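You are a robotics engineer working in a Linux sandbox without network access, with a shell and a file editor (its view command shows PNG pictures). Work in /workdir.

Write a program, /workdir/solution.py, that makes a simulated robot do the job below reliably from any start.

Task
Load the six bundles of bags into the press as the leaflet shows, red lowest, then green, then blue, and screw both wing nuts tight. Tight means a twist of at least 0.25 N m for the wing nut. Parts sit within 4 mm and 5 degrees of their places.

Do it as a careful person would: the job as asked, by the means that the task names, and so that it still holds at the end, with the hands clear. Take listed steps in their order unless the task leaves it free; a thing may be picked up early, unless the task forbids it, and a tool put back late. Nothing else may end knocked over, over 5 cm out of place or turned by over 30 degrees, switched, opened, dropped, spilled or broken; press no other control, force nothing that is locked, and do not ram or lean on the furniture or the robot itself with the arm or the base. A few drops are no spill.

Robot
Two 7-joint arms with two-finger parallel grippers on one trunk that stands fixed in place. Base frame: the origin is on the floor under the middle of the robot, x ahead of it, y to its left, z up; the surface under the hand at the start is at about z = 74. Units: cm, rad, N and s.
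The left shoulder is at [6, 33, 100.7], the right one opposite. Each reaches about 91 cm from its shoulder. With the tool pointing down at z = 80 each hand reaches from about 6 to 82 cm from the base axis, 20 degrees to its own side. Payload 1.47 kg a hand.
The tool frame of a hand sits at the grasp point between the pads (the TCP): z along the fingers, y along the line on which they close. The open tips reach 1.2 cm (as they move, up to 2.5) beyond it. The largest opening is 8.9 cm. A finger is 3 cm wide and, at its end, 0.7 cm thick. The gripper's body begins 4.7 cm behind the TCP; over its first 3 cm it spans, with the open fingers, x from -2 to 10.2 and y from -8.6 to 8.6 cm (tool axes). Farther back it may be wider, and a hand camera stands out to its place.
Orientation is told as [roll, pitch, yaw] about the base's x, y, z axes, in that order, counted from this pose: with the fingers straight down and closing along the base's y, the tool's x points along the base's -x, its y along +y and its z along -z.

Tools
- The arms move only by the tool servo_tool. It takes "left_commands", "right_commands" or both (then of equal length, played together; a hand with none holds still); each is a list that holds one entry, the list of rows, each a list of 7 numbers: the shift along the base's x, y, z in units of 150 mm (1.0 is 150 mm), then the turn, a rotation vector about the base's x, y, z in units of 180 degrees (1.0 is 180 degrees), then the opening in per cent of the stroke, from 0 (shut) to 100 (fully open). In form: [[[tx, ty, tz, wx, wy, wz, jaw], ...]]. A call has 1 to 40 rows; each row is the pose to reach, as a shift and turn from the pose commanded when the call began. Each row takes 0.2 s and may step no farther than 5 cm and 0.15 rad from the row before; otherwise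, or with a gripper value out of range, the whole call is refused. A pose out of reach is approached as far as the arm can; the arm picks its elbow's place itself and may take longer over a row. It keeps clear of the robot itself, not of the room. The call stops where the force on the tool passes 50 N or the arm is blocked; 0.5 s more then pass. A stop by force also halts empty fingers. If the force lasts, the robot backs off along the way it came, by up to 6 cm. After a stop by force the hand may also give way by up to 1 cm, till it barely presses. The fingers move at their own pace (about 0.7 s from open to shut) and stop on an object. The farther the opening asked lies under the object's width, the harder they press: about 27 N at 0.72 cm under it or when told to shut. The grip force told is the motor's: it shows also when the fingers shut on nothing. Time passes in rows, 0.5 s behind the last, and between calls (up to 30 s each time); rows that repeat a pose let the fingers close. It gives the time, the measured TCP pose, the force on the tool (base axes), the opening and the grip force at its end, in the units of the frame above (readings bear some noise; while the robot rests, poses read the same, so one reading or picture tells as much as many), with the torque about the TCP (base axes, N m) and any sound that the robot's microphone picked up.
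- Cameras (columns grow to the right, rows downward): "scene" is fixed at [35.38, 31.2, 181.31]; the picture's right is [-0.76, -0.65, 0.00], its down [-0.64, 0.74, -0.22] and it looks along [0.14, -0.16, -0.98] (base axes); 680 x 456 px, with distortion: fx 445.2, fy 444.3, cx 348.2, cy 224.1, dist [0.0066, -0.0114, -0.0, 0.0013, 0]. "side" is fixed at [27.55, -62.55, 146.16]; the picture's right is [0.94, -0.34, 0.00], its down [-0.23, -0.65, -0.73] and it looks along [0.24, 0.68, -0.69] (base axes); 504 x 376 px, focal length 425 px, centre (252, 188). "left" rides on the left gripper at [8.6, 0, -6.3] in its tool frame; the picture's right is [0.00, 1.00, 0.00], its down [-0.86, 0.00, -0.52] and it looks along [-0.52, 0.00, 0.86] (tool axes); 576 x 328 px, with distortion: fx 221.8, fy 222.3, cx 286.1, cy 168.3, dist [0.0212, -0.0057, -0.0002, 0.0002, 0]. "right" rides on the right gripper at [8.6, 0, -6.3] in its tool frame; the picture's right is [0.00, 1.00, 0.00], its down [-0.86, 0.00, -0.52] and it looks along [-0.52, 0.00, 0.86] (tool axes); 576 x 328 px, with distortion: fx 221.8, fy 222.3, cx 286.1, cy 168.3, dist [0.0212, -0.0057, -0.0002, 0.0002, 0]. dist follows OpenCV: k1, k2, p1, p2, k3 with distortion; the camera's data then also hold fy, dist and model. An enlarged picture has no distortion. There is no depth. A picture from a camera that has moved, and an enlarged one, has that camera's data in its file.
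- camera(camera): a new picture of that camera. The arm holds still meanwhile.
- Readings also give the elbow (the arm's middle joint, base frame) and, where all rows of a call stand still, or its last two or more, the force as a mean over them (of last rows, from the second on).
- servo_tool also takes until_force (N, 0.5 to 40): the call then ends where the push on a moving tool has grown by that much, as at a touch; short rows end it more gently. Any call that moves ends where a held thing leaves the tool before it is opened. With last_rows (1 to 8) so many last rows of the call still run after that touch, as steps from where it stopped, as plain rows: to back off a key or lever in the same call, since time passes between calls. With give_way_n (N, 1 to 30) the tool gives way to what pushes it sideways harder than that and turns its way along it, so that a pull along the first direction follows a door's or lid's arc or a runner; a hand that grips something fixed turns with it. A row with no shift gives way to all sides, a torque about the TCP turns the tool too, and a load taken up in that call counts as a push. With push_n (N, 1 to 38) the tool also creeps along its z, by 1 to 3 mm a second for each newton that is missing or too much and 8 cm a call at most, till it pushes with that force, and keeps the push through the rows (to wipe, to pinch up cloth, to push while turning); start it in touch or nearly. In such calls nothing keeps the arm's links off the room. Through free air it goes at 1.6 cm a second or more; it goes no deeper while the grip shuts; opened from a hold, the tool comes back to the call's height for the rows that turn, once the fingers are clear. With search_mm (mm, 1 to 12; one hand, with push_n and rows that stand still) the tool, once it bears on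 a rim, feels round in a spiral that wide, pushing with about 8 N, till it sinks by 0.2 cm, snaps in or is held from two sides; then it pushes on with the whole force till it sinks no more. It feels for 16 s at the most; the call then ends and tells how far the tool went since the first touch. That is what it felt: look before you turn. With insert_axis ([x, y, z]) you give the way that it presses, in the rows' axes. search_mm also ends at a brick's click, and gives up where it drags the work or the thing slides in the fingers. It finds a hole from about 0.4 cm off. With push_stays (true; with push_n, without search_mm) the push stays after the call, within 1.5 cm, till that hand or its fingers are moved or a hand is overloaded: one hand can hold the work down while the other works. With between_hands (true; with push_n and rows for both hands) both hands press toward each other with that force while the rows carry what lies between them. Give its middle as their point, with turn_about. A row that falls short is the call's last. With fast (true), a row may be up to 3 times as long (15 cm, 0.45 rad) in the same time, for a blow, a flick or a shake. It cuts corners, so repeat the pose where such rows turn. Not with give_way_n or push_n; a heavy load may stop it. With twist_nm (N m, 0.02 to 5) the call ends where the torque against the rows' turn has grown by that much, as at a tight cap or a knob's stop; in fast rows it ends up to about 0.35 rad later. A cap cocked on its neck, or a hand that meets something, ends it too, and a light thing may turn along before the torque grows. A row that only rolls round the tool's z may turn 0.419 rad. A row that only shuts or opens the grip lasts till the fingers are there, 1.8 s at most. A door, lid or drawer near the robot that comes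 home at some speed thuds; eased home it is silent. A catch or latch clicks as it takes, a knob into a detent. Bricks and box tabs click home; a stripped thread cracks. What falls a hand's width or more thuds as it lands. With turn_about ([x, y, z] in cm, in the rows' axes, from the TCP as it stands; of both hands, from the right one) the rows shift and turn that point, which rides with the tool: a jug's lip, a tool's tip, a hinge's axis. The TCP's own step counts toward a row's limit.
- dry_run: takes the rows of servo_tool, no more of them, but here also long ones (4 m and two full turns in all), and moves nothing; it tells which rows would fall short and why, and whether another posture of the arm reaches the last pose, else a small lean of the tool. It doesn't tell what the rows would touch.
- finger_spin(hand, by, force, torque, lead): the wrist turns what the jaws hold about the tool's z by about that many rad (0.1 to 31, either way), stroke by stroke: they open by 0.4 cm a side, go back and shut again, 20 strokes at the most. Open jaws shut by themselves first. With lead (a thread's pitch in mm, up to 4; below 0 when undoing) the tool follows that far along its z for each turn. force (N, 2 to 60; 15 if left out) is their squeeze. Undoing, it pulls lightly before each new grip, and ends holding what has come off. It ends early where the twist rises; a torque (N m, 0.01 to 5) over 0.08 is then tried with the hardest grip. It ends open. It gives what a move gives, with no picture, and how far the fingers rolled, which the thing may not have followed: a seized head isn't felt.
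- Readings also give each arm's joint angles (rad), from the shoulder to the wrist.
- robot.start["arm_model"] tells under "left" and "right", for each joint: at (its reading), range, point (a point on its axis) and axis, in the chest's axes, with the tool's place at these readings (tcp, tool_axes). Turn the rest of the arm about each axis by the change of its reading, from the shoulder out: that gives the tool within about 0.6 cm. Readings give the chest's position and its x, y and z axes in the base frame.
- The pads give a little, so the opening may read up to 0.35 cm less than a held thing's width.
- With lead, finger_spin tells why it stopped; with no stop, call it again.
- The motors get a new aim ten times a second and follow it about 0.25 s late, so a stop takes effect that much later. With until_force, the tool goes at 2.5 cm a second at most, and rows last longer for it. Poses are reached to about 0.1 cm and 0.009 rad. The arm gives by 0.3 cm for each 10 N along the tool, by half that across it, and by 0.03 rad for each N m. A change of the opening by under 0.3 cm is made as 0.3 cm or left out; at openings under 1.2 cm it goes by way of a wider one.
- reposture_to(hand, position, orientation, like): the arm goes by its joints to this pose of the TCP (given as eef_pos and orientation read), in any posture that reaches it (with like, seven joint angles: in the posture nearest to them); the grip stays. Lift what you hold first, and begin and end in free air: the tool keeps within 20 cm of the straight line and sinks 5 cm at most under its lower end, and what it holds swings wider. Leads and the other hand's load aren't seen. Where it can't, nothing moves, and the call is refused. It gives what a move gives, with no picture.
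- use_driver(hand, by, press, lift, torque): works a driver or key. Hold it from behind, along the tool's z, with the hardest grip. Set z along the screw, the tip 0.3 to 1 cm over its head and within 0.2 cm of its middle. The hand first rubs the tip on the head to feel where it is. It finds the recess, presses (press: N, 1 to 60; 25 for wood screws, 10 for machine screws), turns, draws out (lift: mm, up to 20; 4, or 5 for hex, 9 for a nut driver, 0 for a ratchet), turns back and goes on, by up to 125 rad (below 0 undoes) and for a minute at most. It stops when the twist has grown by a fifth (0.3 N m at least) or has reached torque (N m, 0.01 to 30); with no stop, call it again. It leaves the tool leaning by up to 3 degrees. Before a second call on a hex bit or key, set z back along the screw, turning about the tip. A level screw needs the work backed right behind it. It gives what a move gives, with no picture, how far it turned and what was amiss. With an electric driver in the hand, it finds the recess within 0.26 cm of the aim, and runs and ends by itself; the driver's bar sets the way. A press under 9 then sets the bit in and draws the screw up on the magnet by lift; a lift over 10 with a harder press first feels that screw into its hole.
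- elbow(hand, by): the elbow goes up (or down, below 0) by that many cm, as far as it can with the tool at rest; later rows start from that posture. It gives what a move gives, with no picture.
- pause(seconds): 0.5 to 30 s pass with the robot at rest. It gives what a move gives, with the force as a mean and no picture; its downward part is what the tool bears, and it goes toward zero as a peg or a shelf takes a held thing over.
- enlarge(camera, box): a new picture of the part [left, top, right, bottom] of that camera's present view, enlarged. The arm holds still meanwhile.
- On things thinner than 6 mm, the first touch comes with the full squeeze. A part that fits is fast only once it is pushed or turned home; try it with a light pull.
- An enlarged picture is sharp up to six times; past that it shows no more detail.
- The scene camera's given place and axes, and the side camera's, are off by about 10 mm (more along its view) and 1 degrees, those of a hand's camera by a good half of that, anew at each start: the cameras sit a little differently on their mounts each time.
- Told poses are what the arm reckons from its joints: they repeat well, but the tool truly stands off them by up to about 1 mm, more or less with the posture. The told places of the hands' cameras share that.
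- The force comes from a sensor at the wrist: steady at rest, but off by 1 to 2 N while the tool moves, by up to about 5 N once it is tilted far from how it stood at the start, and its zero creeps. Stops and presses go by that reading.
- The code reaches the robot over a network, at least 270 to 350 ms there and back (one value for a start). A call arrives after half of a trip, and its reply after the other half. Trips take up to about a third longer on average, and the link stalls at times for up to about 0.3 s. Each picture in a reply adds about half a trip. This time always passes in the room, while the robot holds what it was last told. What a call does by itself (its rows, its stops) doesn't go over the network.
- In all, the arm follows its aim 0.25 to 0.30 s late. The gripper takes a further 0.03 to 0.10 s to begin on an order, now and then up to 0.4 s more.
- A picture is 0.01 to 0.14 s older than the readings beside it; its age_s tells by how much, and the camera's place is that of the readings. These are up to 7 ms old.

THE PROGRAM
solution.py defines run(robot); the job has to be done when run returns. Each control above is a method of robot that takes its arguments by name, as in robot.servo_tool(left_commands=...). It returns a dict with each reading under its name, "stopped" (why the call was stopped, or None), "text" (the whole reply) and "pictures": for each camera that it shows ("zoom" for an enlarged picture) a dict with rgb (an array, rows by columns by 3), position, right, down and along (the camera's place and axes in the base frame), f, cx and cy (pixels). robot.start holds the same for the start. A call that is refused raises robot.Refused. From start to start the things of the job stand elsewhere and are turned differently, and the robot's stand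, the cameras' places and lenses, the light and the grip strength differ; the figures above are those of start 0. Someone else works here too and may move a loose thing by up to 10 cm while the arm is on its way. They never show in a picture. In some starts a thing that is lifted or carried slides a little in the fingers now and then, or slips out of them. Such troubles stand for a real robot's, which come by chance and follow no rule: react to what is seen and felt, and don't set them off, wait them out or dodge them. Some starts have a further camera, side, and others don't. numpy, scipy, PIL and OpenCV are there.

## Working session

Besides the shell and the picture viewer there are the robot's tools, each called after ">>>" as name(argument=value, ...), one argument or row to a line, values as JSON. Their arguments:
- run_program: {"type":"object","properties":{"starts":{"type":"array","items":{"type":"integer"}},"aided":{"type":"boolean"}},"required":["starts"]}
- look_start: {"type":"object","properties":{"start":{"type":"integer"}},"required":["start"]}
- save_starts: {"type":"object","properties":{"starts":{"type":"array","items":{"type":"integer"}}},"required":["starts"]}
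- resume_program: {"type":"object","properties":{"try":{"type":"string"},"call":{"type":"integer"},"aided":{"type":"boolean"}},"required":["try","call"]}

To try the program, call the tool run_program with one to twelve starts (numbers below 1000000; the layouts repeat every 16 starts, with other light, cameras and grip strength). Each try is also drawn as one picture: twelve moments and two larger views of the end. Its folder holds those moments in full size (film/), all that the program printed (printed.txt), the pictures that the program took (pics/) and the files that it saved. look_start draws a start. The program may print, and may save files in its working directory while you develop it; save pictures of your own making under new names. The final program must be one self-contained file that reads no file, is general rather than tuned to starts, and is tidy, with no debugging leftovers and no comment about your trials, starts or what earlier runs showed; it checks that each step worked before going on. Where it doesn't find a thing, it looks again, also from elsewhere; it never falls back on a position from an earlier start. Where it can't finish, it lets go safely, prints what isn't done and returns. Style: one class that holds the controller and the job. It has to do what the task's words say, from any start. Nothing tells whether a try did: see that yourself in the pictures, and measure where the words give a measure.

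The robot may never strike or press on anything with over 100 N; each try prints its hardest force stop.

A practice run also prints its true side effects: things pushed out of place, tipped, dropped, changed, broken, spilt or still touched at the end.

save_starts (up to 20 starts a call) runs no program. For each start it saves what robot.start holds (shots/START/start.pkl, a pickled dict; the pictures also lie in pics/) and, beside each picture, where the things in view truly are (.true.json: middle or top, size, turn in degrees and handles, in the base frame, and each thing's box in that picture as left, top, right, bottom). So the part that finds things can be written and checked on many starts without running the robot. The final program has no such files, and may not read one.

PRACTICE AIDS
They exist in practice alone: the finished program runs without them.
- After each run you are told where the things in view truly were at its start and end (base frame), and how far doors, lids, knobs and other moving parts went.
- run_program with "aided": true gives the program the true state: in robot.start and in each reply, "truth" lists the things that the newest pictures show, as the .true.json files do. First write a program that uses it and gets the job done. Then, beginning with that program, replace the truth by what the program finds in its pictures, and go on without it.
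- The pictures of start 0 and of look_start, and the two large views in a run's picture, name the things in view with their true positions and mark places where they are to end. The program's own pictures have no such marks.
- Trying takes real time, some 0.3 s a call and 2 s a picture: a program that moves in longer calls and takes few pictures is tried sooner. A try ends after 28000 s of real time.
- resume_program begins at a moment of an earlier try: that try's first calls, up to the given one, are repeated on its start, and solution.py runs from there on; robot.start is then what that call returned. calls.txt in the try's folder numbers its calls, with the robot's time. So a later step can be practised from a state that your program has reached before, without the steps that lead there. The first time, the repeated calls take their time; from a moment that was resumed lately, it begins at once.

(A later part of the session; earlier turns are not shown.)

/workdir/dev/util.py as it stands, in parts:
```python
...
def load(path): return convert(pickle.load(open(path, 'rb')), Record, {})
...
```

```bash
cd /workdir; ls runs | tail -30; cat dev/q16.py; cat dev/lg; W=170 dev/lg 029_start108 380 520 | grep -v "^ *fit" | head -150
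```

```text
026_start61
026_start62
026_start63
026_start64
026_start68
027_start65
027_start66
027_start67
027_start69
027_start70
027_start71
027_start73
027_start79
028_start67
028_start71
028_start74
028_start76
029_start100
029_start101
029_start102
029_start103
029_start104
029_start105
029_start106
029_start107
029_start108
029_start109
029_start110
029_start111
030_start108
from cr import *
run=sys.argv[1]; ims=[]
for n in map(int,sys.argv[2:]):
    F=[load(f) for f in sorted(glob.glob(f'/workdir/runs/{run}/fits/{n:04d}_*.pkl'),key=lambda f:int(f[:-4].split('_')[-1]))]
    b=max(F,key=lambda f:f['result'].support*f['result'].points**.3)
    ims.append(draw(b['view'],[(KINDS[b['name']].shape,b['result'].pose)]+list(b['blockers']),1))
cv2.imwrite('/tmp/a.png',grid(ims,2))
#!/bin/bash
# lg run [from] [to]: compact log
f=/workdir/runs/$1/log.txt; grep -v "joints allow\||  *stopped in row" $f | awk -v a=${2:-0} -v b=${3:-99999} '{ if ($1+0>0) n=$1+0; if (n>=a && n<=b) print }' | sed -e "s/servo_tool //; s/STOP stopped in row \([0-9]*\) ([a-z]* hand): the force on the tool changed by as much.*/TOUCH r\1/; s/  */ /g; s/{} //; s/'//g" | cut -c1-${W:-190}
380 {until_force: 2.5} t=878.8 r p=[64.57 -0.01 93.07] F=[0.5 0. 0.2] T=[0. 0.09 0.03] gap=2.79 g=20.1
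## height -0.11
381 t=880.2 r p=[64.57 -0.01 93.07] F=[ 0.2 -0.2 0.5] T=[0.02 0.05 0.03] gap=3.6 g=0.2
382 t=882.1 r p=[64.56 -0.02 95.06] F=[-0.1 0.3 0.1] T=[-0.03 0. 0.01] gap=3.6 g=0.1
383 t=883.7 r p=[64.58 -0.03 97.07] F=[ 0.6 -0.2 0.5] T=[0.03 0.11 0.04] gap=3.6 g=0.1
384 enlarge {camera: right, box: [143, 113, 431, 277]}
## fit washer sup 0.86 n 91 moved [ 0.06 -0.05 0.1 ] [-0.4 0.4 0. ]
## seat washer 0.86 91 [ 0.06 -0.05 0.1 ] 0.6
385 t=886.0 r p=[ 63.19 -0.83 104. ] F=[0.6 0.4 0.1] T=[-0.04 0.08 0.01] gap=3.6 g=0.1
## dump 385 advance washer
386 t=888.7 r p=[ 63.2 -0.83 103.98] F=[0.3 0.6 0.3] T=[-0.08 0.05 0. ] gap=4.19 g=0.1
387 reposture_to {hand: right} t=891.2 r p=[ 70.46 -6.26 103.95] F=[0. 0.4 0.3] T=[-0.06 -0.01 0.03] gap=4.19 g=0.2
388 t=893.6 r p=[74.11 -4.65 86.37] F=[0.6 0.5 0.4] T=[-0.08 0.08 0.05] gap=4.19 g=0.0
389 enlarge {camera: right, box: [145, 120, 433, 284]}
## fit washer sup 1.00 n 102 moved [-0.1 -0.12 -0.01] [-0. -0. 0.]
390 t=895.6 r p=[74.07 -4.89 86.32] F=[0.3 0.2 0.3] T=[-0.04 0.04 0.04] gap=4.19 g=0.1
391 {until_force: 2.5} t=899.8 r p=[74.05 -4.76 78.28] F=[0.5 0.6 0.7] T=[-0.13 0.07 0.05] gap=4.19 g=0.1
392 enlarge {camera: right, box: [144, 149, 432, 313]}
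## fit washer sup 0.91 n 101 moved [ 0.07 -0.02 -0.01] [-0. 0. -0.]
393 t=902.0 r p=[74.04 -4.76 78.32] F=[0.3 0.3 0.4] T=[-0.06 0.04 0.04] gap=2.91 g=16.9
394 t=904.2 r p=[74. -4.83 81.27] F=[0.4 0.5 0.2] T=[-0.08 0.06 0.05] gap=2.91 g=17.4
395 t=906.5 r p=[74.06 -4.85 86.34] F=[0.3 0.4 0.5] T=[-0.1 0.05 0.04] gap=2.91 g=17.4
396 t=908.9 r p=[ 70.45 -6.23 104.02] F=[0.2 0.6 0.1] T=[-0.08 0.03 0.03] gap=2.91 g=17.6
397 reposture_to {hand: right} t=911.1 r p=[ 62.86 15.6 103.98] F=[0.3 0.1 0.2] T=[-0.01 0.06 0.04] gap=2.91 g=17.2
398 enlarge {camera: right, box: [145, 149, 433, 313]}
## fit washer sup 0.86 n 95 moved [-0.09 0.05 -0.14] [-1.5 1.2 0. ]
399 t=913.3 r p=[62.76 15.69 97.34] F=[0.5 0.1 0.3] T=[-0.02 0.09 0.05] gap=2.91 g=17.8
400 enlarge {camera: right, box: [143, 148, 431, 312]}
## fit washer sup 0.90 n 96 moved [-0. -0. -0.02] [-0.6 0.4 0. ]
## fit rods sup 0.75 n 126 moved [-0.11 0.05 0. ] [ 0. -0. 0.]
401 t=915.4 r p=[64.27 17.46 97.34] F=[0.2 0.1 0.2] T=[-0.01 0.05 0.03] gap=2.91 g=16.9
402 {until_force: 2.5} t=920.3 r p=[64.13 17.54 93.17] F=[0.5 0.1 0.5] T=[-0.04 0.08 0.05] gap=2.91 g=17.2
## height -0.14
403 t=921.7 r p=[64.13 17.54 93.16] F=[0.5 0.2 0.6] T=[-0.04 0.1 0.05] gap=3.63 g=0.0
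404 t=923.6 r p=[64.14 17.54 95.2 ] F=[0.3 0.5 0.3] T=[-0.07 0.06 0.02] gap=3.63 g=0.0
405 t=925.2 r p=[64.12 17.53 97.23] F=[0.4 0.3 0.2] T=[-0.02 0.06 0.04] gap=3.63 g=0.0
406 enlarge {camera: right, box: [145, 131, 433, 295]}
## fit washer sup 0.97 n 86 moved [-0.05 0.04 -0.05] [-0. 0.5 0. ]
## seat washer 0.97 86 [-0.05 0.04 -0.05] 0.5
407 t=927.5 r p=[ 62.86 15.64 103.96] F=[0.4 0.4 0.2] T=[-0.05 0.07 0.03] gap=3.63 g=0.1
## dump 407 advance washer
408 t=930.6 r p=[ 62.86 15.65 103.94] F=[0.3 0.2 0. ] T=[0. 0.04 0.03] gap=6.11 g=0.0
409 reposture_to {hand: right} t=932.5 r p=[ 84.24 -29. 104.01] F=[ 0.5 0.4 -0.1] T=[-0.02 0.06 0. ] gap=6.11 g=0.1
410 t=934.9 r p=[ 88.15 -28.37 85.03] F=[0.2 0.3 0.5] T=[-0.02 0.06 -0.01] gap=6.11 g=0.1
411 enlarge {camera: right, box: [146, 117, 434, 281]}
## fit nut sup 0.89 n 236 moved [ 0.32 -0.01 0.02] [ 0. 0. -0.]
## fit nut sup 0.77 n 257 moved [ 0.32 -0.05 -0. ] [0. 0. 1.3]
## fit nut sup 0.75 n 257 moved [ 0.3 0.03 -0. ] [-0. 0. -2.]
## fit nut sup 0.61 n 236 moved [ 0.2 0.09 -0.01] [-0. 0. -4.8]
412 t=937.0 r p=[ 88.45 -28.55 84.93] F=[ 0.5 -0.1 0.3] T=[0.02 0.08 0.02] gap=6.11 g=0.1
413 {until_force: 2.5} t=941.0 r p=[ 88.54 -28.52 77.01] F=[0.4 0.4 0.4] T=[-0.03 0.08 -0.01] gap=6.11 g=0.0
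414 enlarge {camera: right, box: [145, 145, 433, 309]}
## fit nut sup 0.69 n 236 moved [-0. -0.05 -0.03] [-0. 0. -0.2]
## fit nut sup 0.55 n 243 moved [ 0.01 -0.06 0.01] [0. 0. 0.2]
## fit nut sup 0.60 n 243 moved [ 0. -0.05 -0.01] [-0. 0. -3.1]
## fit nut sup 0.45 n 236 moved [-0.17 -0.01 -0. ] [ 0. -0. -2.2]
415 t=943.1 r p=[ 88.53 -28.53 76.99] F=[ 0.6 -0.2 0.1] T=[0.04 0.1 0.04] gap=4.93 g=18.8
416 t=945.4 r p=[ 88.54 -28.57 80.02] F=[ 0.6 0. -0.2] T=[0.02 0.09 0.02] gap=4.93 g=18.9
417 t=947.4 r p=[ 88.52 -28.61 84.99] F=[0.4 0.2 0.4] T=[-0.01 0.11 0.01] gap=4.93 g=19.1
418 t=949.8 r p=[ 84.2 -28.78 104.01] F=[ 0.3 -0.3 -0.4] T=[0.07 0.04 0.04] gap=4.93 g=19.0
419 reposture_to {hand: right} t=952.2 r p=[ 50.47 7.97 104. ] F=[ 0.6 0.3 -0.1] T=[-0.01 0.09 0. ] gap=4.93 g=19.3
420 enlarge {camera: right, box: [145, 145, 433, 309]}
## fit nut sup 0.82 n 236 moved [-0.04 0.12 -0.06] [-0.1 0.4 0.2]
## fit nut sup 0.67 n 243 moved [-0.05 0.12 -0.1 ] [0. 0.6 0.8]
## fit nut sup 0.67 n 244 moved [-0.05 0.1 -0.11] [-0.5 0.9 -0.9]
421 t=955.2 r p=[50.67 8.04 85.03] F=[0.8 0.5 0.3] T=[-0.04 0.16 -0.02] gap=4.93 g=19.3
422 {until_force: 2.5} t=961.0 r p=[50.63 7.95 76.96] F=[0.5 0. 0.6] T=[0.03 0.07 0.02] gap=4.93 g=19.2 TOUCH r12
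## height -0.12
423 t=962.4 r p=[50.65 7.91 76.96] F=[0.6 0.2 0. ] T=[0. 0.09 0. ] gap=5.55 g=0.1
424 t=964.2 r p=[50.64 7.88 78.98] F=[0.5 0. 0.1] T=[0.02 0.09 0.01] gap=5.55 g=0.0
425 t=966.2 r p=[50.61 7.91 84.97] F=[0.8 0.4 0.1] T=[-0.03 0.11 -0.02] gap=5.55 g=0.1
426 t=968.7 r p=[ 50.49 8.04 104.03] F=[0.3 0.1 0.1] T=[0.01 0.04 0. ] gap=5.55 g=0.1
## dump 426 advance nut
427 t=973.0 r p=[ 50.5 8.03 104. ] F=[0.3 0. 0.2] T=[0.03 0.06 0.02] gap=6.17 g=0.1
428 reposture_to {hand: right} t=978.1 r p=[ 51.18 8.02 103.96] F=[ 0.5 -0.1 -0.1] T=[0.02 0.07 0. ] gap=6.17 g=0.1
429 t=980.6 r p=[51.25 7.94 84.61] F=[0.6 0.1 0.4] T=[-0.01 0.08 0. ] gap=6.17 g=0.0
430 enlarge {camera: right, box: [144, 62, 432, 226]}
## fit nut sup 0.67 n 236 moved [-0.01 -0.37 -0.02] [ 0. -0. -4.2]
## fit nut sup 0.59 n 260 moved [-0.06 -0.44 0.02] [ 0. 0. -5.3]
## fit nut sup 0.89 n 246 moved [-0.06 -0.31 -0.02] [-0.1 0. -0.4]
## fit nut sup 0.38 n 234 moved [ 0.29 -0.32 0.01] [-0. 0. -4.3]
431 t=982.7 r p=[51.18 7.74 84.49] F=[0.4 0.1 0.1] T=[-0.01 0.06 0. ] gap=6.17 g=0.0
432 {until_force: 2.5} t=986.7 r p=[51.15 7.7 76.54] F=[0.9 0.3 0.6] T=[-0.04 0.13 0.01] gap=6.17 g=0.0
433 enlarge {camera: right, box: [143, 138, 431, 302]}
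## fit nut sup 0.56 n 234 moved [ 0. 0. -0.07] [ 0. -0.1 0.2]
## fit nut sup 0.39 n 237 moved [-0.08 -0.16 -0.02] [ -0. 0. -10.3]
## fit nut sup 0.88 n 240 moved [-0.03 0. -0.05] [-0. 0. 0.]
## fit nut sup 0.31 n 245 moved [-0.23 -0.08 -0.01] [-0. -0. -3.3]
## MISHAP a nut has rolled onto one wing
434 pause {seconds: 1.0} t=989.2 r p=[51.16 7.7 76.58] F=[0.7 0.1 0.4] T=[-0.02 0.1 0. ] gap=6.17 g=0.1
435 t=991.7 r p=[51.16 7.73 84.58] F=[0.3 0.3 0.1] T=[-0.05 0.03 0. ] gap=6.17 g=0.1
436 t=994.1 r p=[ 51.19 7.96 103.9 ] F=[0.6 0. 0.2] T=[0.01 0.08 0. ] gap=6.17 g=0.1
## dump 436 recover 
437 t=996.4 r p=[ 51.19 7.97 103.89] F=[0.7 0.2 0.3] T=[-0.02 0.1 0. ] gap=6.17 g=0.1
438 reposture_to {hand: right} t=997.5 r p=[ 51.3 7.71 104.02] F=[ 0.6 -0.1 0.1] T=[0.01 0.09 0.01] gap=6.17 g=0.1
439 t=999.9 r p=[51.23 7.69 84.22] F=[ 1. 0.1 -0.1] T=[-0.02 0.14 0. ] gap=6.17 g=0.0
440 enlarge {camera: right, box: [143, 63, 431, 227]}
## fit nut sup 0.65 n 236 moved [ 0.08 -0.06 -0.02] [ 0. -0. -3.6]
## fit nut sup 0.60 n 245 moved [ 0.01 -0.11 0.02] [ 0. 0. -4.9]
## fit nut sup 0.92 n 260 moved [ 0.03 0.01 -0.03] [-0. 0. 0.2]
## fit nut sup 0.48 n 233 moved [-0.27 0.09 -0.01] [ 0. -0. 6.]
441 t=1002.0 r p=[51.28 7.68 84.26] F=[0.3 0.3 0.1] T=[-0.05 0.05 0.01] gap=6.17 g=0.1
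442 {until_force: 2.5} t=1006.0 r p=[51.32 7.72 76.25] F=[0.6 0.3 0.6] T=[-0.04 0.08 0. ] gap=6.17 g=0.1
443 enlarge {camera: right, box: [143, 140, 431, 304]}
## fit nut sup 0.55 n 234 moved [-0.02 -0.01 -0.07] [ 0. -0.1 -0.4]
## fit nut sup 0.43 n 237 moved [-0.1 -0.17 -0.01] [ 0. -0. -10.5]
## fit nut sup 0.88 n 240 moved [-0.05 0. -0.05] [-0. 0. -0.1]
## fit nut sup 0.33 n 245 moved [-0.28 -0.09 0.01] [-0. -0. -3.5]
444 t=1008.1 r p=[51.33 7.74 76.35] F=[0.6 0.4 2.4] T=[ 0. 0.04 -0.01] gap=4.84 g=17.8
445 t=1010.4 r p=[51.34 7.72 79.25] F=[ 0.7 0.1 -0.4] T=[-0.02 0.09 0. ] gap=4.84 g=18.0
446 t=1012.4 r p=[51.31 7.76 84.19] F=[ 0.5 0.2 -0.3] T=[-0.03 0.07 0. ] gap=4.84 g=17.9
447 t=1014.9 r p=[ 51.28 7.66 104.09] F=[ 0.6 0.1 -0.3] T=[-0.02 0.07 0.01] gap=4.84 g=18.0
## REFUSED reposture_to it found no way there; nothing moved {hand: right, position: [52.89, 6.69, 98.96], orientation: [-0.77, 0.19, -2.22], like: [0.36, 0.66, 0.11, 1.2
448 {until_force: 8} t=1016.9 r p=[ 51.09 7.4 102.29] F=[0.9 0.5 0.5] T=[-0.08 0.12 0.03] gap=4.84 g=17.6
449 {until_force: 8} t=1018.6 r p=[ 51.11 7.31 100.79] F=[ 0.4 0.3 -0.4] T=[-0.05 0.04 0.02] gap=4.84 g=18.1
450 {until_force: 8} t=1020.2 r p=[51.12 7.08 99.84] F=[ 0.7 0.2 -0.1] T=[-0.05 0.07 0.04] gap=4.84 g=18.0
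451 {until_force: 8} t=1021.9 r p=[51.4 7.04 99.23] F=[1.1 0.1 0.4] T=[-0.06 0.09 0.07] gap=4.84 g=17.9
452 {until_force: 8} t=1023.5 r p=[52.1 6.9 98.86] F=[ 0.6 0.1 -0.1] T=[-0.04 0.04 0.06] gap=4.84 g=18.2
453 {until_force: 8} t=1025.2 r p=[52.88 6.71 98.95] F=[ 0.7 0. -0.4] T=[0. 0.06 0.07] gap=4.84 g=18.0
454 reposture_to {hand: right} t=1028.2 r p=[ 64.9 -0.75 104.02] F=[0.6 0.1 0. ] T=[-0.02 -0.02 0.14] gap=4.84 g=18.4
455 enlarge {camera: right, box: [143, 139, 431, 303]}
## fit nut sup 0.94 n 240 moved [-0.05 0.18 0.09] [-0.5 -0.6 -0. ]
## fit nut sup 0.59 n 220 moved [-0.05 0.19 0.12] [ 0.1 -0.3 0.7]
## fit nut sup 0.64 n 247 moved [-0.05 0.19 0.12] [ 0.2 -0.5 -0. ]
456 t=1030.6 r p=[64.9 -0.93 96.17] F=[ 0.2 0.2 -0.1] T=[ 0. -0.02 0.09] gap=4.84 g=18.5
457 enlarge {camera: right, box: [143, 138, 431, 302]}
## fit nut sup 0.90 n 240 moved [-0. 0.01 0.01] [ 0.1 -0.1 0. ]
## fit nut sup 0.56 n 220 moved [0. 0. 0.02] [0.7 0.1 0.1]
## fit nut sup 0.64 n 247 moved [-0.01 0.02 0.03] [ 0.6 -0.1 -0. ]
## fit rods sup 0.73 n 45 moved [ 0.07 -0.1 0.01] [-0. -0. 0.]
## fit rods sup 0.71 n 45 moved [ 0.07 -0.1 0.01] [-0. -0. 0.1]
458 t=1032.7 r p=[64.86 -1.39 96.05] F=[ 0.4 0.3 -0.2] T=[ 0.01 -0.01 0.14] gap=4.84 g=18.2
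459 {until_force: 2.5} t=1037.5 r p=[65. -1.32 92.51] F=[ 0.8 -0.1 0.3] T=[-0.03 0.02 0.11] gap=4.84 g=18.0 TOUCH r15
## height -0.11
460 t=1038.9 r p=[65. -1.32 92.52] F=[0.4 0.2 0. ] T=[ 0.04 -0.01 0.13] gap=5.52 g=0.0
461 t=1040.8 r p=[64.98 -1.29 94.5 ] F=[0.5 0.2 0.4] T=[-0.02 -0.03 0.14] gap=5.52 g=0.1
462 t=1042.2 r p=[65. -1.3 95.99] F=[ 0.4 -0.4 0.5] T=[-0.02 -0.02 0.1 ] gap=5.52 g=0.0
463 enlarge {camera: right, box: [142, 79, 430, 243]}
## fit nut sup 0.84 n 182 moved [ 0.06 -0.04 -0.17] [-1.1 0.3 1.2]
## seat nut 0.84 182 [ 0.06 -0.04 -0.17] 1.1
464 t=1044.6 r p=[ 64.87 -0.78 103.97] F=[0.5 0.3 0.3] T=[-0.01 -0.03 0.13] gap=5.52 g=0.0
## dump 464 advance nut
465 t=1047.7 r p=[ 64.87 -0.78 103.95] F=[0.6 0.3 0.5] T=[-0.03 -0.03 0.15] gap=6.39 g=0.1
466 reposture_to {hand: right} t=1049.9 r p=[ 66.6 -10.11 99.11] F=[0.7 0.2 0.1] T=[-0.01 0.06 0.11] gap=6.39 g=0.1
467 reposture_to {hand: right} t=1052.0 r p=[ 71.1 -25.16 104.07] F=[ 0.5 -0.5 0.3] T=[0.07 0.07 0.05] gap=6.39 g=0.0
468 t=1054.5 r p=[ 71.05 -25.16 84.89] F=[ 0.8 0. -0.1] T=[0.02 0.11 0.05] gap=6.39 g=0.0
469 enlarge {camera: right, box: [144, 107, 432, 271]}
## fit nut sup 0.49 n 247 moved [-0.14 -0.45 -0.01] [ -0. -0. -12.2]
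## fit nut sup 0.64 n 249 moved [ 0.1 -0.23 -0.01] [ 0. -0.1 -9.9]
## fit nut sup 0.55 n 235 moved [-0.09 -0.34 -0. ] [ -0. -0. -10.1]
```

```bash
cd /workdir; W=170 dev/lg 029_start108 469 530 | grep -v "## fit" | head -80; cd dev; python q16.py 029_start108 389 411 469 484
```

```text
469 enlarge {camera: right, box: [144, 107, 432, 271]}
470 t=1057.0 r p=[ 71.2 -25.75 84.66] F=[0.8 0.1 0.1] T=[0. 0.12 0.05] gap=6.39 g=0.2
471 {until_force: 2.5} t=1061.3 r p=[ 71.18 -25.82 76.68] F=[ 0.9 -0.4 0. ] T=[0.07 0.13 0.06] gap=6.39 g=0.0
472 t=1062.9 r p=[ 71.35 -25.94 77.13] F=[ 1.2 -1. 4.6] T=[-0.03 -0.02 0.02] gap=2.01 g=20.5
473 t=1064.3 r p=[ 71.23 -25.9 77.12] F=[ 2.1 -0.5 2.6] T=[-0.04 0.06 0.02] gap=2.01 g=21.2
474 {until_force: 6} t=1066.4 r p=[ 69.02 -24.77 77.09] F=[ 1.3 -1.5 3. ] T=[ 0.02 -0.03 0.02] gap=2.01 g=20.6
475 t=1068.0 r p=[ 68.9 -24.7 76.92] F=[ 0.1 0.2 -0.2] T=[-0.01 0. 0.01] gap=6.39 g=0.1
476 t=1070.4 r p=[ 68.87 -24.79 84.96] F=[ 0.6 -0.1 -0.1] T=[0.02 0.08 0.03] gap=6.39 g=0.0
477 t=1072.9 r p=[ 71.1 -25.11 104.05] F=[ 0.5 -0.1 -0.2] T=[0.03 0.06 0.04] gap=6.39 g=0.1
478 t=1074.5 r p=[ 71.1 -25.11 104.04] F=[ 0.5 -0.1 -0.3] T=[0.03 0.06 0.04] gap=8.87 g=0.0
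479 reposture_to {hand: right} t=1076.6 r p=[ 65.23 -25.63 105.03] F=[0.3 0.1 0.6] T=[0.01 0.08 0.02] gap=8.87 g=0.1
480 camera {camera: right}
## dump 480 advance nut
481 t=1092.0 r p=[ 65.23 -25.63 105.02] F=[0.5 0.1 0.4] T=[0.01 0.09 0.02] gap=6.08 g=0.0
482 reposture_to {hand: right} t=1095.1 r p=[ 67.63 -25.04 104.02] F=[ 0.7 -0.2 -0.1] T=[0.05 0.1 0.01] gap=6.08 g=0.0
483 t=1097.5 r p=[ 67.53 -25.07 84.23] F=[0.9 0.1 0.1] T=[-0.01 0.12 -0.01] gap=6.08 g=0.0
484 enlarge {camera: right, box: [143, 71, 431, 235]}
485 t=1099.6 r p=[ 67.58 -25.15 84.25] F=[ 0.6 0. -0.1] T=[0. 0.09 0. ] gap=6.08 g=0.0
486 {until_force: 2.5} t=1103.9 r p=[ 67.74 -25.23 76.89] F=[0.8 0.1 0.4] T=[-0.01 0.11 0. ] gap=6.08 g=0.5 TOUCH r17
487 enlarge {camera: right, box: [141, 140, 429, 304]}
## MISHAP the fingers dont fit around the nut
488 pause {seconds: 1.0} t=1106.4 r p=[ 67.74 -25.23 76.89] F=[0.6 0.2 0.4] T=[-0.03 0.08 0. ] gap=6.08 g=0.1
489 t=1108.6 r p=[ 67.7 -25.25 84.25] F=[ 0.6 -0.2 0.3] T=[0.02 0.07 0. ] gap=6.08 g=0.0
490 t=1111.0 r p=[ 67.5 -25.07 103.99] F=[ 0.4 -0.3 0.3] T=[0.05 0.06 0. ] gap=6.08 g=0.0
## dump 490 recover 
491 reposture_to {hand: right} t=1112.3 r p=[ 67.48 -24.66 103.93] F=[-0.2 0. -0.6] T=[ 0. -0.03 0. ] gap=6.08 g=0.0
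492 t=1114.8 r p=[ 67.46 -24.63 84.33] F=[0.6 0. 0.3] T=[0. 0.08 0.01] gap=6.08 g=0.1
493 enlarge {camera: right, box: [142, 76, 430, 240]}
494 t=1116.8 r p=[ 67.49 -24.8 84.23] F=[0.5 0.1 0.1] T=[-0.02 0.07 0. ] gap=6.08 g=0.1
495 {until_force: 2.5} t=1121.0 r p=[ 67.5 -24.7 76.85] F=[0.6 0. 0.6] T=[-0.01 0.06 0. ] gap=6.08 g=0.5 TOUCH r16
496 enlarge {camera: right, box: [143, 148, 431, 312]}
## MISHAP the fingers dont fit around the nut
497 pause {seconds: 1.0} t=1123.4 r p=[ 67.51 -24.69 76.85] F=[ 0.4 -0.2 0.4] T=[0.02 0.06 0. ] gap=6.08 g=0.1
498 t=1125.7 r p=[ 67.49 -24.69 84.26] F=[0.5 0. 0.3] T=[0.01 0.07 0. ] gap=6.08 g=0.1
499 t=1128.1 r p=[ 67.43 -24.63 103.97] F=[0.1 0. 0.6] T=[0. 0.01 0. ] gap=6.08 g=0.1
## dump 499 recover 
500 reposture_to {hand: right} t=1129.4 r p=[ 67.43 -24.66 104.06] F=[ 0.5 -0.3 0.3] T=[0.06 0.07 0. ] gap=6.08 g=0.1
501 t=1131.9 r p=[ 67.49 -24.68 84.16] F=[0.6 0.1 0.8] T=[-0.02 0.08 0. ] gap=6.08 g=0.0
502 enlarge {camera: right, box: [143, 76, 431, 240]}
503 t=1134.0 r p=[ 67.47 -24.67 84.27] F=[ 0.8 -0.2 0.4] T=[0.03 0.11 0. ] gap=6.08 g=0.0
504 {until_force: 2.5} t=1138.4 r p=[ 67.56 -24.69 76.9 ] F=[0.4 0.1 1.1] T=[-0.01 0.06 0. ] gap=6.08 g=0.1 TOUCH r17
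505 enlarge {camera: right, box: [142, 147, 430, 311]}
## MISHAP the fingers dont fit around the nut
506 pause {seconds: 1.0} t=1140.9 r p=[ 67.48 -24.77 76.89] F=[ 1. -0.1 0.8] T=[ 0.02 0.15 -0.01] gap=6.08 g=0.0
507 t=1143.2 r p=[ 67.53 -24.73 84.28] F=[0.7 0. 0.5] T=[0. 0.1 0. ] gap=6.08 g=0.1
508 t=1145.6 r p=[ 67.34 -24.69 103.92] F=[0.6 0. 0.3] T=[ 0.01 0.09 -0.01] gap=6.08 g=0.0
## dump 508 recover 
509 reposture_to {hand: right} t=1146.9 r p=[ 67.63 -25.21 103.98] F=[0.7 0.3 0.2] T=[-0.04 0.1 0. ] gap=6.08 g=0.1
510 t=1149.4 r p=[ 67.62 -25.07 84.22] F=[0.6 0. 0.8] T=[0.01 0.07 0.01] gap=6.08 g=0.0
511 enlarge {camera: right, box: [143, 71, 431, 235]}
512 t=1151.5 r p=[ 67.64 -25.23 84.25] F=[0.6 0.3 0.7] T=[-0.04 0.08 0.01] gap=6.08 g=0.1
513 {until_force: 2.5} t=1155.9 r p=[ 67.69 -25.2 76.87] F=[ 0.1 -0.4 1.7] T=[0.05 0.09 0.01] gap=6.08 g=0.0 TOUCH r17
514 enlarge {camera: right, box: [142, 140, 430, 304]}
## MISHAP the fingers dont fit around the nut
515 pause {seconds: 1.0} t=1158.4 r p=[ 67.69 -25.2 76.88] F=[0.7 0.3 0.8] T=[-0.03 0.1 0. ] gap=6.08 g=0.0
516 t=1160.6 r p=[ 67.63 -25.19 84.28] F=[ 0.6 -0.2 -0.2] T=[0.04 0.08 0. ] gap=6.08 g=0.1
517 t=1163.0 r p=[ 67.58 -25.16 103.99] F=[0.9 0. 0.4] T=[0. 0.11 0. ] gap=6.08 g=0.1
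## dump 517 recover 
518 reposture_to {hand: right} t=1164.4 r p=[ 67.59 -25.16 103.97] F=[0.7 0.2 0.3] T=[-0.02 0.1 0.01] gap=6.08 g=0.1
519 t=1166.8 r p=[ 67.65 -25.14 84.27] F=[0.4 0.2 0.2] T=[-0.02 0.06 0. ] gap=6.08 g=0.1
520 enlarge {camera: right, box: [143, 70, 431, 234]}
521 t=1168.9 r p=[ 67.66 -25.13 84.3 ] F=[0.1 0.1 0.3] T=[-0.01 0. 0. ] gap=6.08 g=0.0
522 {until_force: 2.5} t=1173.2 r p=[ 67.63 -25.23 76.87] F=[ 1.1 -0.1 0.8] T=[ 0.02 0.11 -0.01] gap=6.11 g=0.1 TOUCH r17
523 enlarge {camera: right, box: [143, 140, 431, 304]}
## MISHAP the fingers dont fit around the nut
524 pause {seconds: 1.0} t=1175.7 r p=[ 67.64 -25.23 76.88] F=[0.9 0.1 0.5] T=[0. 0.12 0. ] gap=6.08 g=0.0
525 t=1177.9 r p=[ 67.56 -25.21 84.19] F=[ 0.7 -0.2 0.1] T=[ 0.03 0.09 -0.01] gap=6.08 g=0.1
526 t=1180.4 r p=[ 67.61 -25.1 104.07] F=[0.6 0.1 0.3] T=[0. 0.08 0.01] gap=6.08 g=0.0
## dump 526 recover 
527 reposture_to {hand: right} t=1181.7 r p=[ 67.61 -25.15 104.07] F=[ 0.4 -0.1 0.5] T=[0.01 0.05 0. ] gap=6.08 g=0.0
528 t=1184.2 r p=[ 67.56 -25.16 84.14] F=[ 0.9 -0.1 0.2] T=[0.02 0.12 0. ] gap=6.08 g=0.1
529 enlarge {camera: right, box: [144, 71, 432, 235]}
530 t=1186.3 r p=[ 67.62 -25.19 84.26] F=[ 0.6 -0.2 0.2] T=[0.03 0.07 0. ] gap=6.08 g=0.2
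```

View /tmp/a.png

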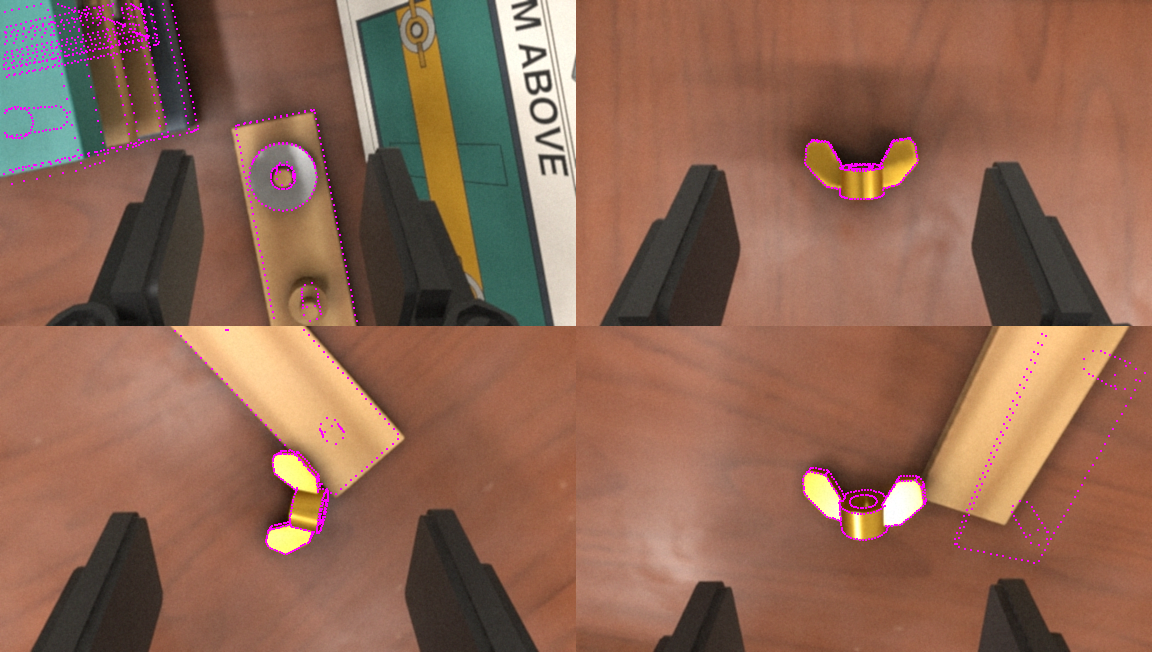

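```bash
cd /workdir; python - <<'E'
import json,glob
seen=set()
for f in sorted(glob.glob('shots/*/pics/*.true.json'))[:40]:
    for t in json.load(open(f)) if isinstance(json.load(open(f)),list) else json.load(open(f)).get('things',[]):
        n=t.get('name')
        if n not in seen:
            seen.add(n); print(f, {k:v for k,v in t.items() if k!='box'})
E
cat src/d_see.py
```

```text
shots/0/pics/000_left.true.json {'name': 'press bed', 'centre': [63.4, 10.9, 83.1], 'size': [21.5, 11.5, 18.2], 'yaw': -85.0, 'tilt': 0, 'foot_top_z': [74.0, 92.2]}
shots/0/pics/000_left.true.json {'name': 'red banded bundle', 'centre': [62.8, 47.6, 75.1], 'size': [5.0, 9.5, 2.2], 'yaw': 90.0, 'tilt': 0, 'foot_top_z': [74.0, 76.2]}
shots/0/pics/000_left.true.json {'name': 'press board', 'centre': [43.3, 35.3, 74.8], 'size': [21.0, 10.6, 1.7], 'yaw': 105.0, 'tilt': 0, 'foot_top_z': [74.0, 75.7]}
shots/0/pics/000_left.true.json {'name': 'green banded bundle', 'centre': [60.2, -7.4, 75.1], 'size': [5.0, 9.5, 2.2], 'yaw': -109.0, 'tilt': 0, 'foot_top_z': [74.0, 76.2]}
shots/0/pics/000_left.true.json {'name': 'blue banded bundle', 'centre': [63.6, 26.4, 75.1], 'size': [5.0, 9.5, 2.2], 'yaw': -93.0, 'tilt': 0, 'foot_top_z': [74.0, 76.2]}
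shots/0/pics/000_left.true.json {'name': 'top board', 'centre': [40.8, 10.2, 75.1], 'size': [21.0, 10.6, 2.3], 'yaw': -126.0, 'tilt': 0, 'foot_top_z': [74.0, 76.3]}
shots/0/pics/000_left.true.json {'name': 'press beam', 'centre': [74.3, 35.8, 74.8], 'size': [21.0, 3.0, 1.6], 'yaw': -92.0, 'tilt': 0, 'foot_top_z': [74.0, 75.6]}
shots/0/pics/000_left.true.json {'name': 'rubber buffer', 'centre': [73.9, 17.6, 74.9], 'size': [2.6, 2.6, 1.8], 'yaw': 142.0, 'tilt': 0, 'foot_top_z': [74.0, 75.8]}
shots/0/pics/000_left.true.json {'name': 'washer', 'centre': [74.6, -6.3, 75.9], 'size': [3.0, 3.0, 0.3], 'yaw': -90.0, 'tilt': 0, 'foot_top_z': [75.8, 76.1]}
shots/0/pics/000_left.true.json {'name': 'wing nut', 'centre': [84.9, -7.7, 74.9], 'size': [4.9, 1.9, 2.4], 'yaw': 64.0, 'tilt': 90, 'foot_top_z': [74.0, 75.9]}


# ---------------------------------------------------------------- finding things by colour

CELL = 0.25
TABLE_RGB = np.array([125, 78, 58])
COLOURS = {             # ranges of hue (degrees), saturation and value, once the table has its usual colour
    "table": ((7, 24.5), (0.24, 0.76), (35, 195)),
    "wood": ((24.5, 50), (0.25, 0.68), (85, 255)),
    "yellow": ((28, 62), (0.55, 1), (90, 255)),
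    "brass": ((22, 62), (0.6, 1), (50, 255)),
    "glint": ((26, 75), (0.12, 1), (150, 255)),
    "red": ((-20, 9), (0.48, 1), (70, 255)),
    "green": ((95, 152), (0.3, 1), (50, 255)),
    "teal": ((150, 195), (0.22, 1), (60, 255)),
    "blue": ((205, 245), (0.42, 1), (60, 255)),
    "slate": ((175, 265), (0.05, 0.42), (45, 200)),
    "black": ((0, 360), (0, 0.3), (0, 88)),
    "white": ((0, 360), (0, 0.24), (95, 255)),
}


def colour_gain(rgb):
    """The factors for red, green and blue that give the table in this picture its usual colour."""
    pixels, gain = rgb.reshape(-1, 3).astype(float), np.ones(3)
    for _ in range(5):
        red, green, blue = (pixels * gain).T
        table = (red > 1.3 * green) & (red < 2.3 * green) & (green > 0.95 * blue) & (green < 1.7 * blue) & (red > 35)
        if table.any():
            gain = TABLE_RGB / np.median(pixels[table], 0)
    return gain


def camera_pose(picture):
    axes = np.c_[picture["right"], picture["down"], picture["along"]]
    return frame(picture["position"], Rotation.from_matrix(axes).as_matrix())


def make_view(picture, pose, gain, blockers=()):
    """A picture without distortion, with its camera's pose and the (shape, pose) things that block its sight."""
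    rgb, focal = picture["rgb"], np.array([picture["f"], picture.get("fy", picture["f"])])
    centre = np.array([picture["cx"], picture["cy"]]) - 0.5
    if picture.get("dist") is not None:
        lens = np.array([[focal[0], 0, centre[0]], [0, focal[1], centre[1]], [0, 0, 1]])
        maps = cv2.initUndistortRectifyMap(lens, np.array(picture["dist"], float), None, lens, rgb.shape[1::-1], cv2.CV_32FC1)
        rgb = cv2.remap(rgb, *maps, cv2.INTER_CUBIC, borderMode=cv2.BORDER_REPLICATE)
    smooth = cv2.GaussianBlur(rgb, (0, 0), 0.6)
    balanced = np.where(smooth.min(2, keepdims=True) > 205, 255, np.minimum(smooth * gain, 255))
    hue, saturation, value = cv2.split(cv2.cvtColor(balanced.astype(np.float32), cv2.COLOR_RGB2HSV))
    masks = {name: ((hue - hues[0]) % 360 <= hues[1] - hues[0]) & (saturation >= saturations[0])
             & (saturation <= saturations[1]) & (value >= values[0]) & (value <= values[1])
             for name, (hues, saturations, values) in COLOURS.items()}
    masks["brass"] |= masks["glint"] | (smooth.max(2) > 245)
    view = Record(rgb=rgb, focal=focal, centre=centre, pose=pose, masks=masks, blockers=list(blockers))
    masks["open"] = ~covered(view, blockers, 0.3)
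    masks["bare"] = ndimage.binary_opening(masks["table"], np.ones((5, 5))) & masks["open"]
    return view


def covered(view, things, margin):
    """The pixels within `margin` of any of the (shape, pose) things."""
    mask = np.zeros(view.rgb.shape[:2], np.uint8)
    for shape, pose in things:
        for corners in shape.hulls:
            corners = apply(pose, corners)
            depth = apply(inverse(view.pose), corners)[:, 2]
            if (depth > 1).sum() > 2:
                hull = cv2.convexHull(project(view, corners[depth > 1]).round().astype(np.int32))
                cv2.fillConvexPoly(mask, hull, 1)
                cv2.polylines(mask, [hull], True, 1, int(np.clip(2 * margin * view.focal[0] / depth.max(), 1, 60)))
    return mask > 0


def sampled(mask, pixels):
    return cv2.remap(mask.astype(np.float32), pixels.astype(np.float32), None, cv2.INTER_LINEAR)


def level_grid(low, high, z, cell):
    x, y = np.meshgrid(np.arange(low[0], high[0], cell), np.arange(low[1], high[1], cell), indexing="ij")
    return np.dstack([x, y, np.full(x.shape, z)])


def beside(shape, pose, points, margin):
    """Which points lie within the margin of a level shape's box, as seen from above."""
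    return near_box(shape, apply(inverse(pose), np.where(UP, apply(pose, shape.middle), points)), margin)


def from_above(views, names, grid):
    """How much each cell has each colour, mostly by the view that looks straightest down on it."""
    sums, total = dict.fromkeys(names, 0), 1e-9
    for view in views:
        ray, pixels = view.pose[:3, 3] - grid, project(view, grid)
        weight = sampled(view.masks["open"], pixels) * (ray[..., 2] ** 2 / (ray ** 2).sum(2)) ** 5
        total = total + weight
        for name in sums:
            sums[name] = sums[name] + weight * sampled(view.masks[name], pixels)
    return {name: (sums[name] / total).astype(np.float32) for name in names}


@lru_cache(None)
def stencils(name, lying, yaw):
    """Weights over the cells in and around a part: where its colour is, its rim, and a bundle's white flanks."""
    shape, rest = KINDS[name].shape, ON_ITS_SIDE[name] if lying else UPRIGHT
    size = np.ceil(min(shape.radius + 1.5, 14) / CELL) * CELL
    grid = level_grid((-size, -size), (size + CELL / 2,) * 2, 0, CELL)
    local = apply(flat(0, 0, 0, -yaw), grid.reshape(-1, 3))
    heights = (0.95,) if lying else (0.2, 0.6, 1.5)
    depth = np.min([distances(shape, apply(inverse(rest), local + UP * z)) for z in heights], 0)
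    inside = (depth < 0).reshape(grid.shape[:2])
    away = ndimage.distance_transform_edt(~inside) * CELL
    band = (np.abs(local[:, 0]) < 1.25).reshape(inside.shape)
    bore = (np.hypot(local[:, 0], local[:, 1]) < 0.6).reshape(inside.shape)
    regions = [inside & band, (away > 0.3) & (away < 1.3), inside & ~band] if "bundle" in name else \
        [inside & ~(bore & (not lying)), (away > 0.3) & (away < 1.3)]
    return [region.astype(np.float32) / region.sum() for region in regions]


def spot(views, name, floor, low, high, lying=False, things=(), on_top=False):
    """Where, between two corners and beside (or on top of) the known things, such a part may rest: (score, pose), best first."""
    part, rest = KINDS[name], ON_ITS_SIDE[name] if lying else UPRIGHT
    margin = min(part.shape.radius, 12.5) + 1.5
    grid = level_grid(np.subtract(low[:2], margin), np.add(high[:2], margin), floor + part.level, CELL)
    maps = from_above(views, (part.colour, "white", "table"), grid)
    allowed = ((grid[..., :2] >= low[:2]) & (grid[..., :2] <= high[:2])).all(2)
    for shape, pose in things:
        there = beside(shape, pose, grid, 0.2)
        maps["table"][there] = 1
        if shape is part.shape or not (on_top or name == "washer" and shape is KINDS["strip"].shape):
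            maps[part.colour][there] *= 0.3
    turns = 1 if is_round(name, lying) else 36
    yaws = np.arange(turns) / turns * (2 * np.pi if name == "nut" and lying else np.pi)
    scores = []
    for yaw in yaws:
        inside, rim, *flanks = stencils(name, lying, yaw)
        score = cv2.filter2D(maps[part.colour], -1, inside) * (1 - cv2.filter2D(maps[part.colour], -1, rim))
        if flanks:
            score *= np.minimum(1, 0.3 + cv2.filter2D(maps["white"], -1, flanks[0]))
        elif part.shape.radius < 4:
            score *= np.minimum(1, 0.3 + cv2.filter2D(maps["table"], -1, rim)) ** 2
        scores.append(score)
    best, which, found = np.max(scores, 0) * allowed, np.argmax(scores, 0), []
    while best.max() > 0.25 and len(found) < 6:
        cell = np.unravel_index(best.argmax(), best.shape)
        place = flat(*grid[cell][:2], floor, yaws[which[cell]])
        found.append((float(best[cell]), place @ rest))
        best[beside(part.shape, place @ rest, grid, 0.4 * part.shape.size[:2].min())] = 0
    return found


def ray_points(view, z):
    """Where each pixel's ray comes down to this height."""
    pixels = np.moveaxis(np.indices(view.rgb.shape[:2])[::-1], 0, 2)
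    rays = np.dstack([(pixels - view.centre) / view.focal, np.ones(pixels.shape[:2])]) @ view.pose[:3, :3].T
    return view.pose[:3, 3] + rays * (z - view.pose[2, 3]) / np.minimum(rays[..., 2:], -0.01)


def agreement(silhouettes, points):
    """How well the (view, votes) silhouettes agree that the points lie in their part."""
    votes = np.array([sampled(votes, project(view, points)) for view, votes in silhouettes])
    return votes.sum(0) / (np.abs(votes).sum(0) + 1.5)


def swollen(shape, by):
    """Points along the shape's edges, about its middle and moved outward."""
    points = shape.points - shape.middle
    return points + by * np.sign(points)


def fill_silhouettes(silhouettes, shape, near, random):
    """The pose near a point, touching the table at any tilt short of upside down, that fills the silhouettes best."""
    some, corners = random.permutation(len(shape.points))[:60], np.concatenate(shape.hulls) - shape.middle
    points = np.r_[swollen(shape, -0.15)[some], swollen(shape, 0.6)[some]]
    levers = np.linalg.norm(shape.size * (1 - np.eye(3)), axis=1) / 2
    turns = Rotation.from_quat(random.normal(size=(3000, 4)))
    middles = near + random.normal(0, 0.25 * shape.radius, (3000, 3))
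    for stray in np.geomspace(0.25 * shape.radius, 0.05, 22):
        axes = turns.as_matrix()
        middles[:, 2] = TABLE - (axes[:, 2] @ corners.T).min(1)
        inside, outside = np.split(agreement(silhouettes, middles[:, None] + points @ axes.transpose(0, 2, 1)), 2, 1)
        parents = np.tile(np.argsort((0.5 * outside - inside).mean(1) + (axes[:, 2, 2] < -0.3))[:40], 20)
        strays = stray * (np.arange(800) >= 40)[:, None]
        turns = turns[parents] * Rotation.from_rotvec(random.normal(size=(800, 3)) * strays / levers)
        middles = middles[parents] + 0.6 * random.normal(size=(800, 3)) * strays
    return frame(middles[0], turns[0].as_matrix()) @ frame(-shape.middle)


# ---------------------------------------------------------------- the room

ROOM_LOW, ROOM_HIGH = np.array([10, -90]), np.array([116, 90])


def table_edges(views, z):
    """The table's far, left, right and near edge, as rows of outward normal and offset."""
    grid = level_grid(ROOM_LOW, ROOM_HIGH, z, CELL)
    seen = np.max([sampled(view.masks["bare"], project(view, grid)) for view in views], 0) > 0.5
    labels, _ = ndimage.label(ndimage.binary_opening(seen, np.ones((8, 8))))
    sizes = np.bincount(labels[labels > 0])
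    table = (labels > 0) & (sizes[labels] > 0.02 * sizes.max())
    border = grid[table & ~ndimage.binary_erosion(table)]

    def edges_at(askew):
        normals = np.array([heading(askew + quarter * np.pi / 2) for quarter in (0, 1, 3, 2)])
        return np.c_[normals, (border @ normals.T).max(0)]

    return max(map(edges_at, np.arange(-20, 20, 0.2) * DEG),
               key=lambda edges: np.exp(2 * (border @ edges[:, :3].T - edges[:, 3])).sum())


def clutter_field(views, things, edges, z):
    """Each 1 cm cube's distance to whatever else stands on the table: free is what a ray to the table passes.

    What reaches back to the far wall is taken to lean on it, as the leaflets do.
    """
    grid = level_grid(ROOM_LOW, ROOM_HIGH, z, 1.0)
    free, seen = np.zeros((*grid.shape[:2], 36), bool), False
    for view in views:
        seen = seen | (sampled(view.masks["open"], project(view, grid)) > 0.5)
        for height in range(min(36, int(view.pose[2, 3] - z - 3))):
            free[..., height] |= sampled(view.masks["bare"], project(view, grid + UP * height)) > 0.5
    heights = np.where(free.any(2), free.argmax(2), np.where(seen, 36, 18))
    heights[(grid @ edges[:, :3].T > edges[:, 3] - 2).any(2)] = 0
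    for shape, pose in things:
        heights[beside(shape, pose, grid, 1.0)] = 0
    heights = ndimage.grey_closing(ndimage.grey_opening(heights, (3, 3)), (4, 4))
    leaning = np.cumprod(((heights > 0) | (grid @ edges[0, :3] > edges[0, 3] - 6))[::-1], 0)[::-1]
    heights = np.where(leaning, np.minimum(heights, 1.5 + 1.8 * np.cumsum(leaning, 0)), heights)
    solid = np.arange(70) < heights[..., None]
    return ndimage.distance_transform_edt(~solid) - 0.5 if solid.any() else np.full(solid.shape, 99.0)
```

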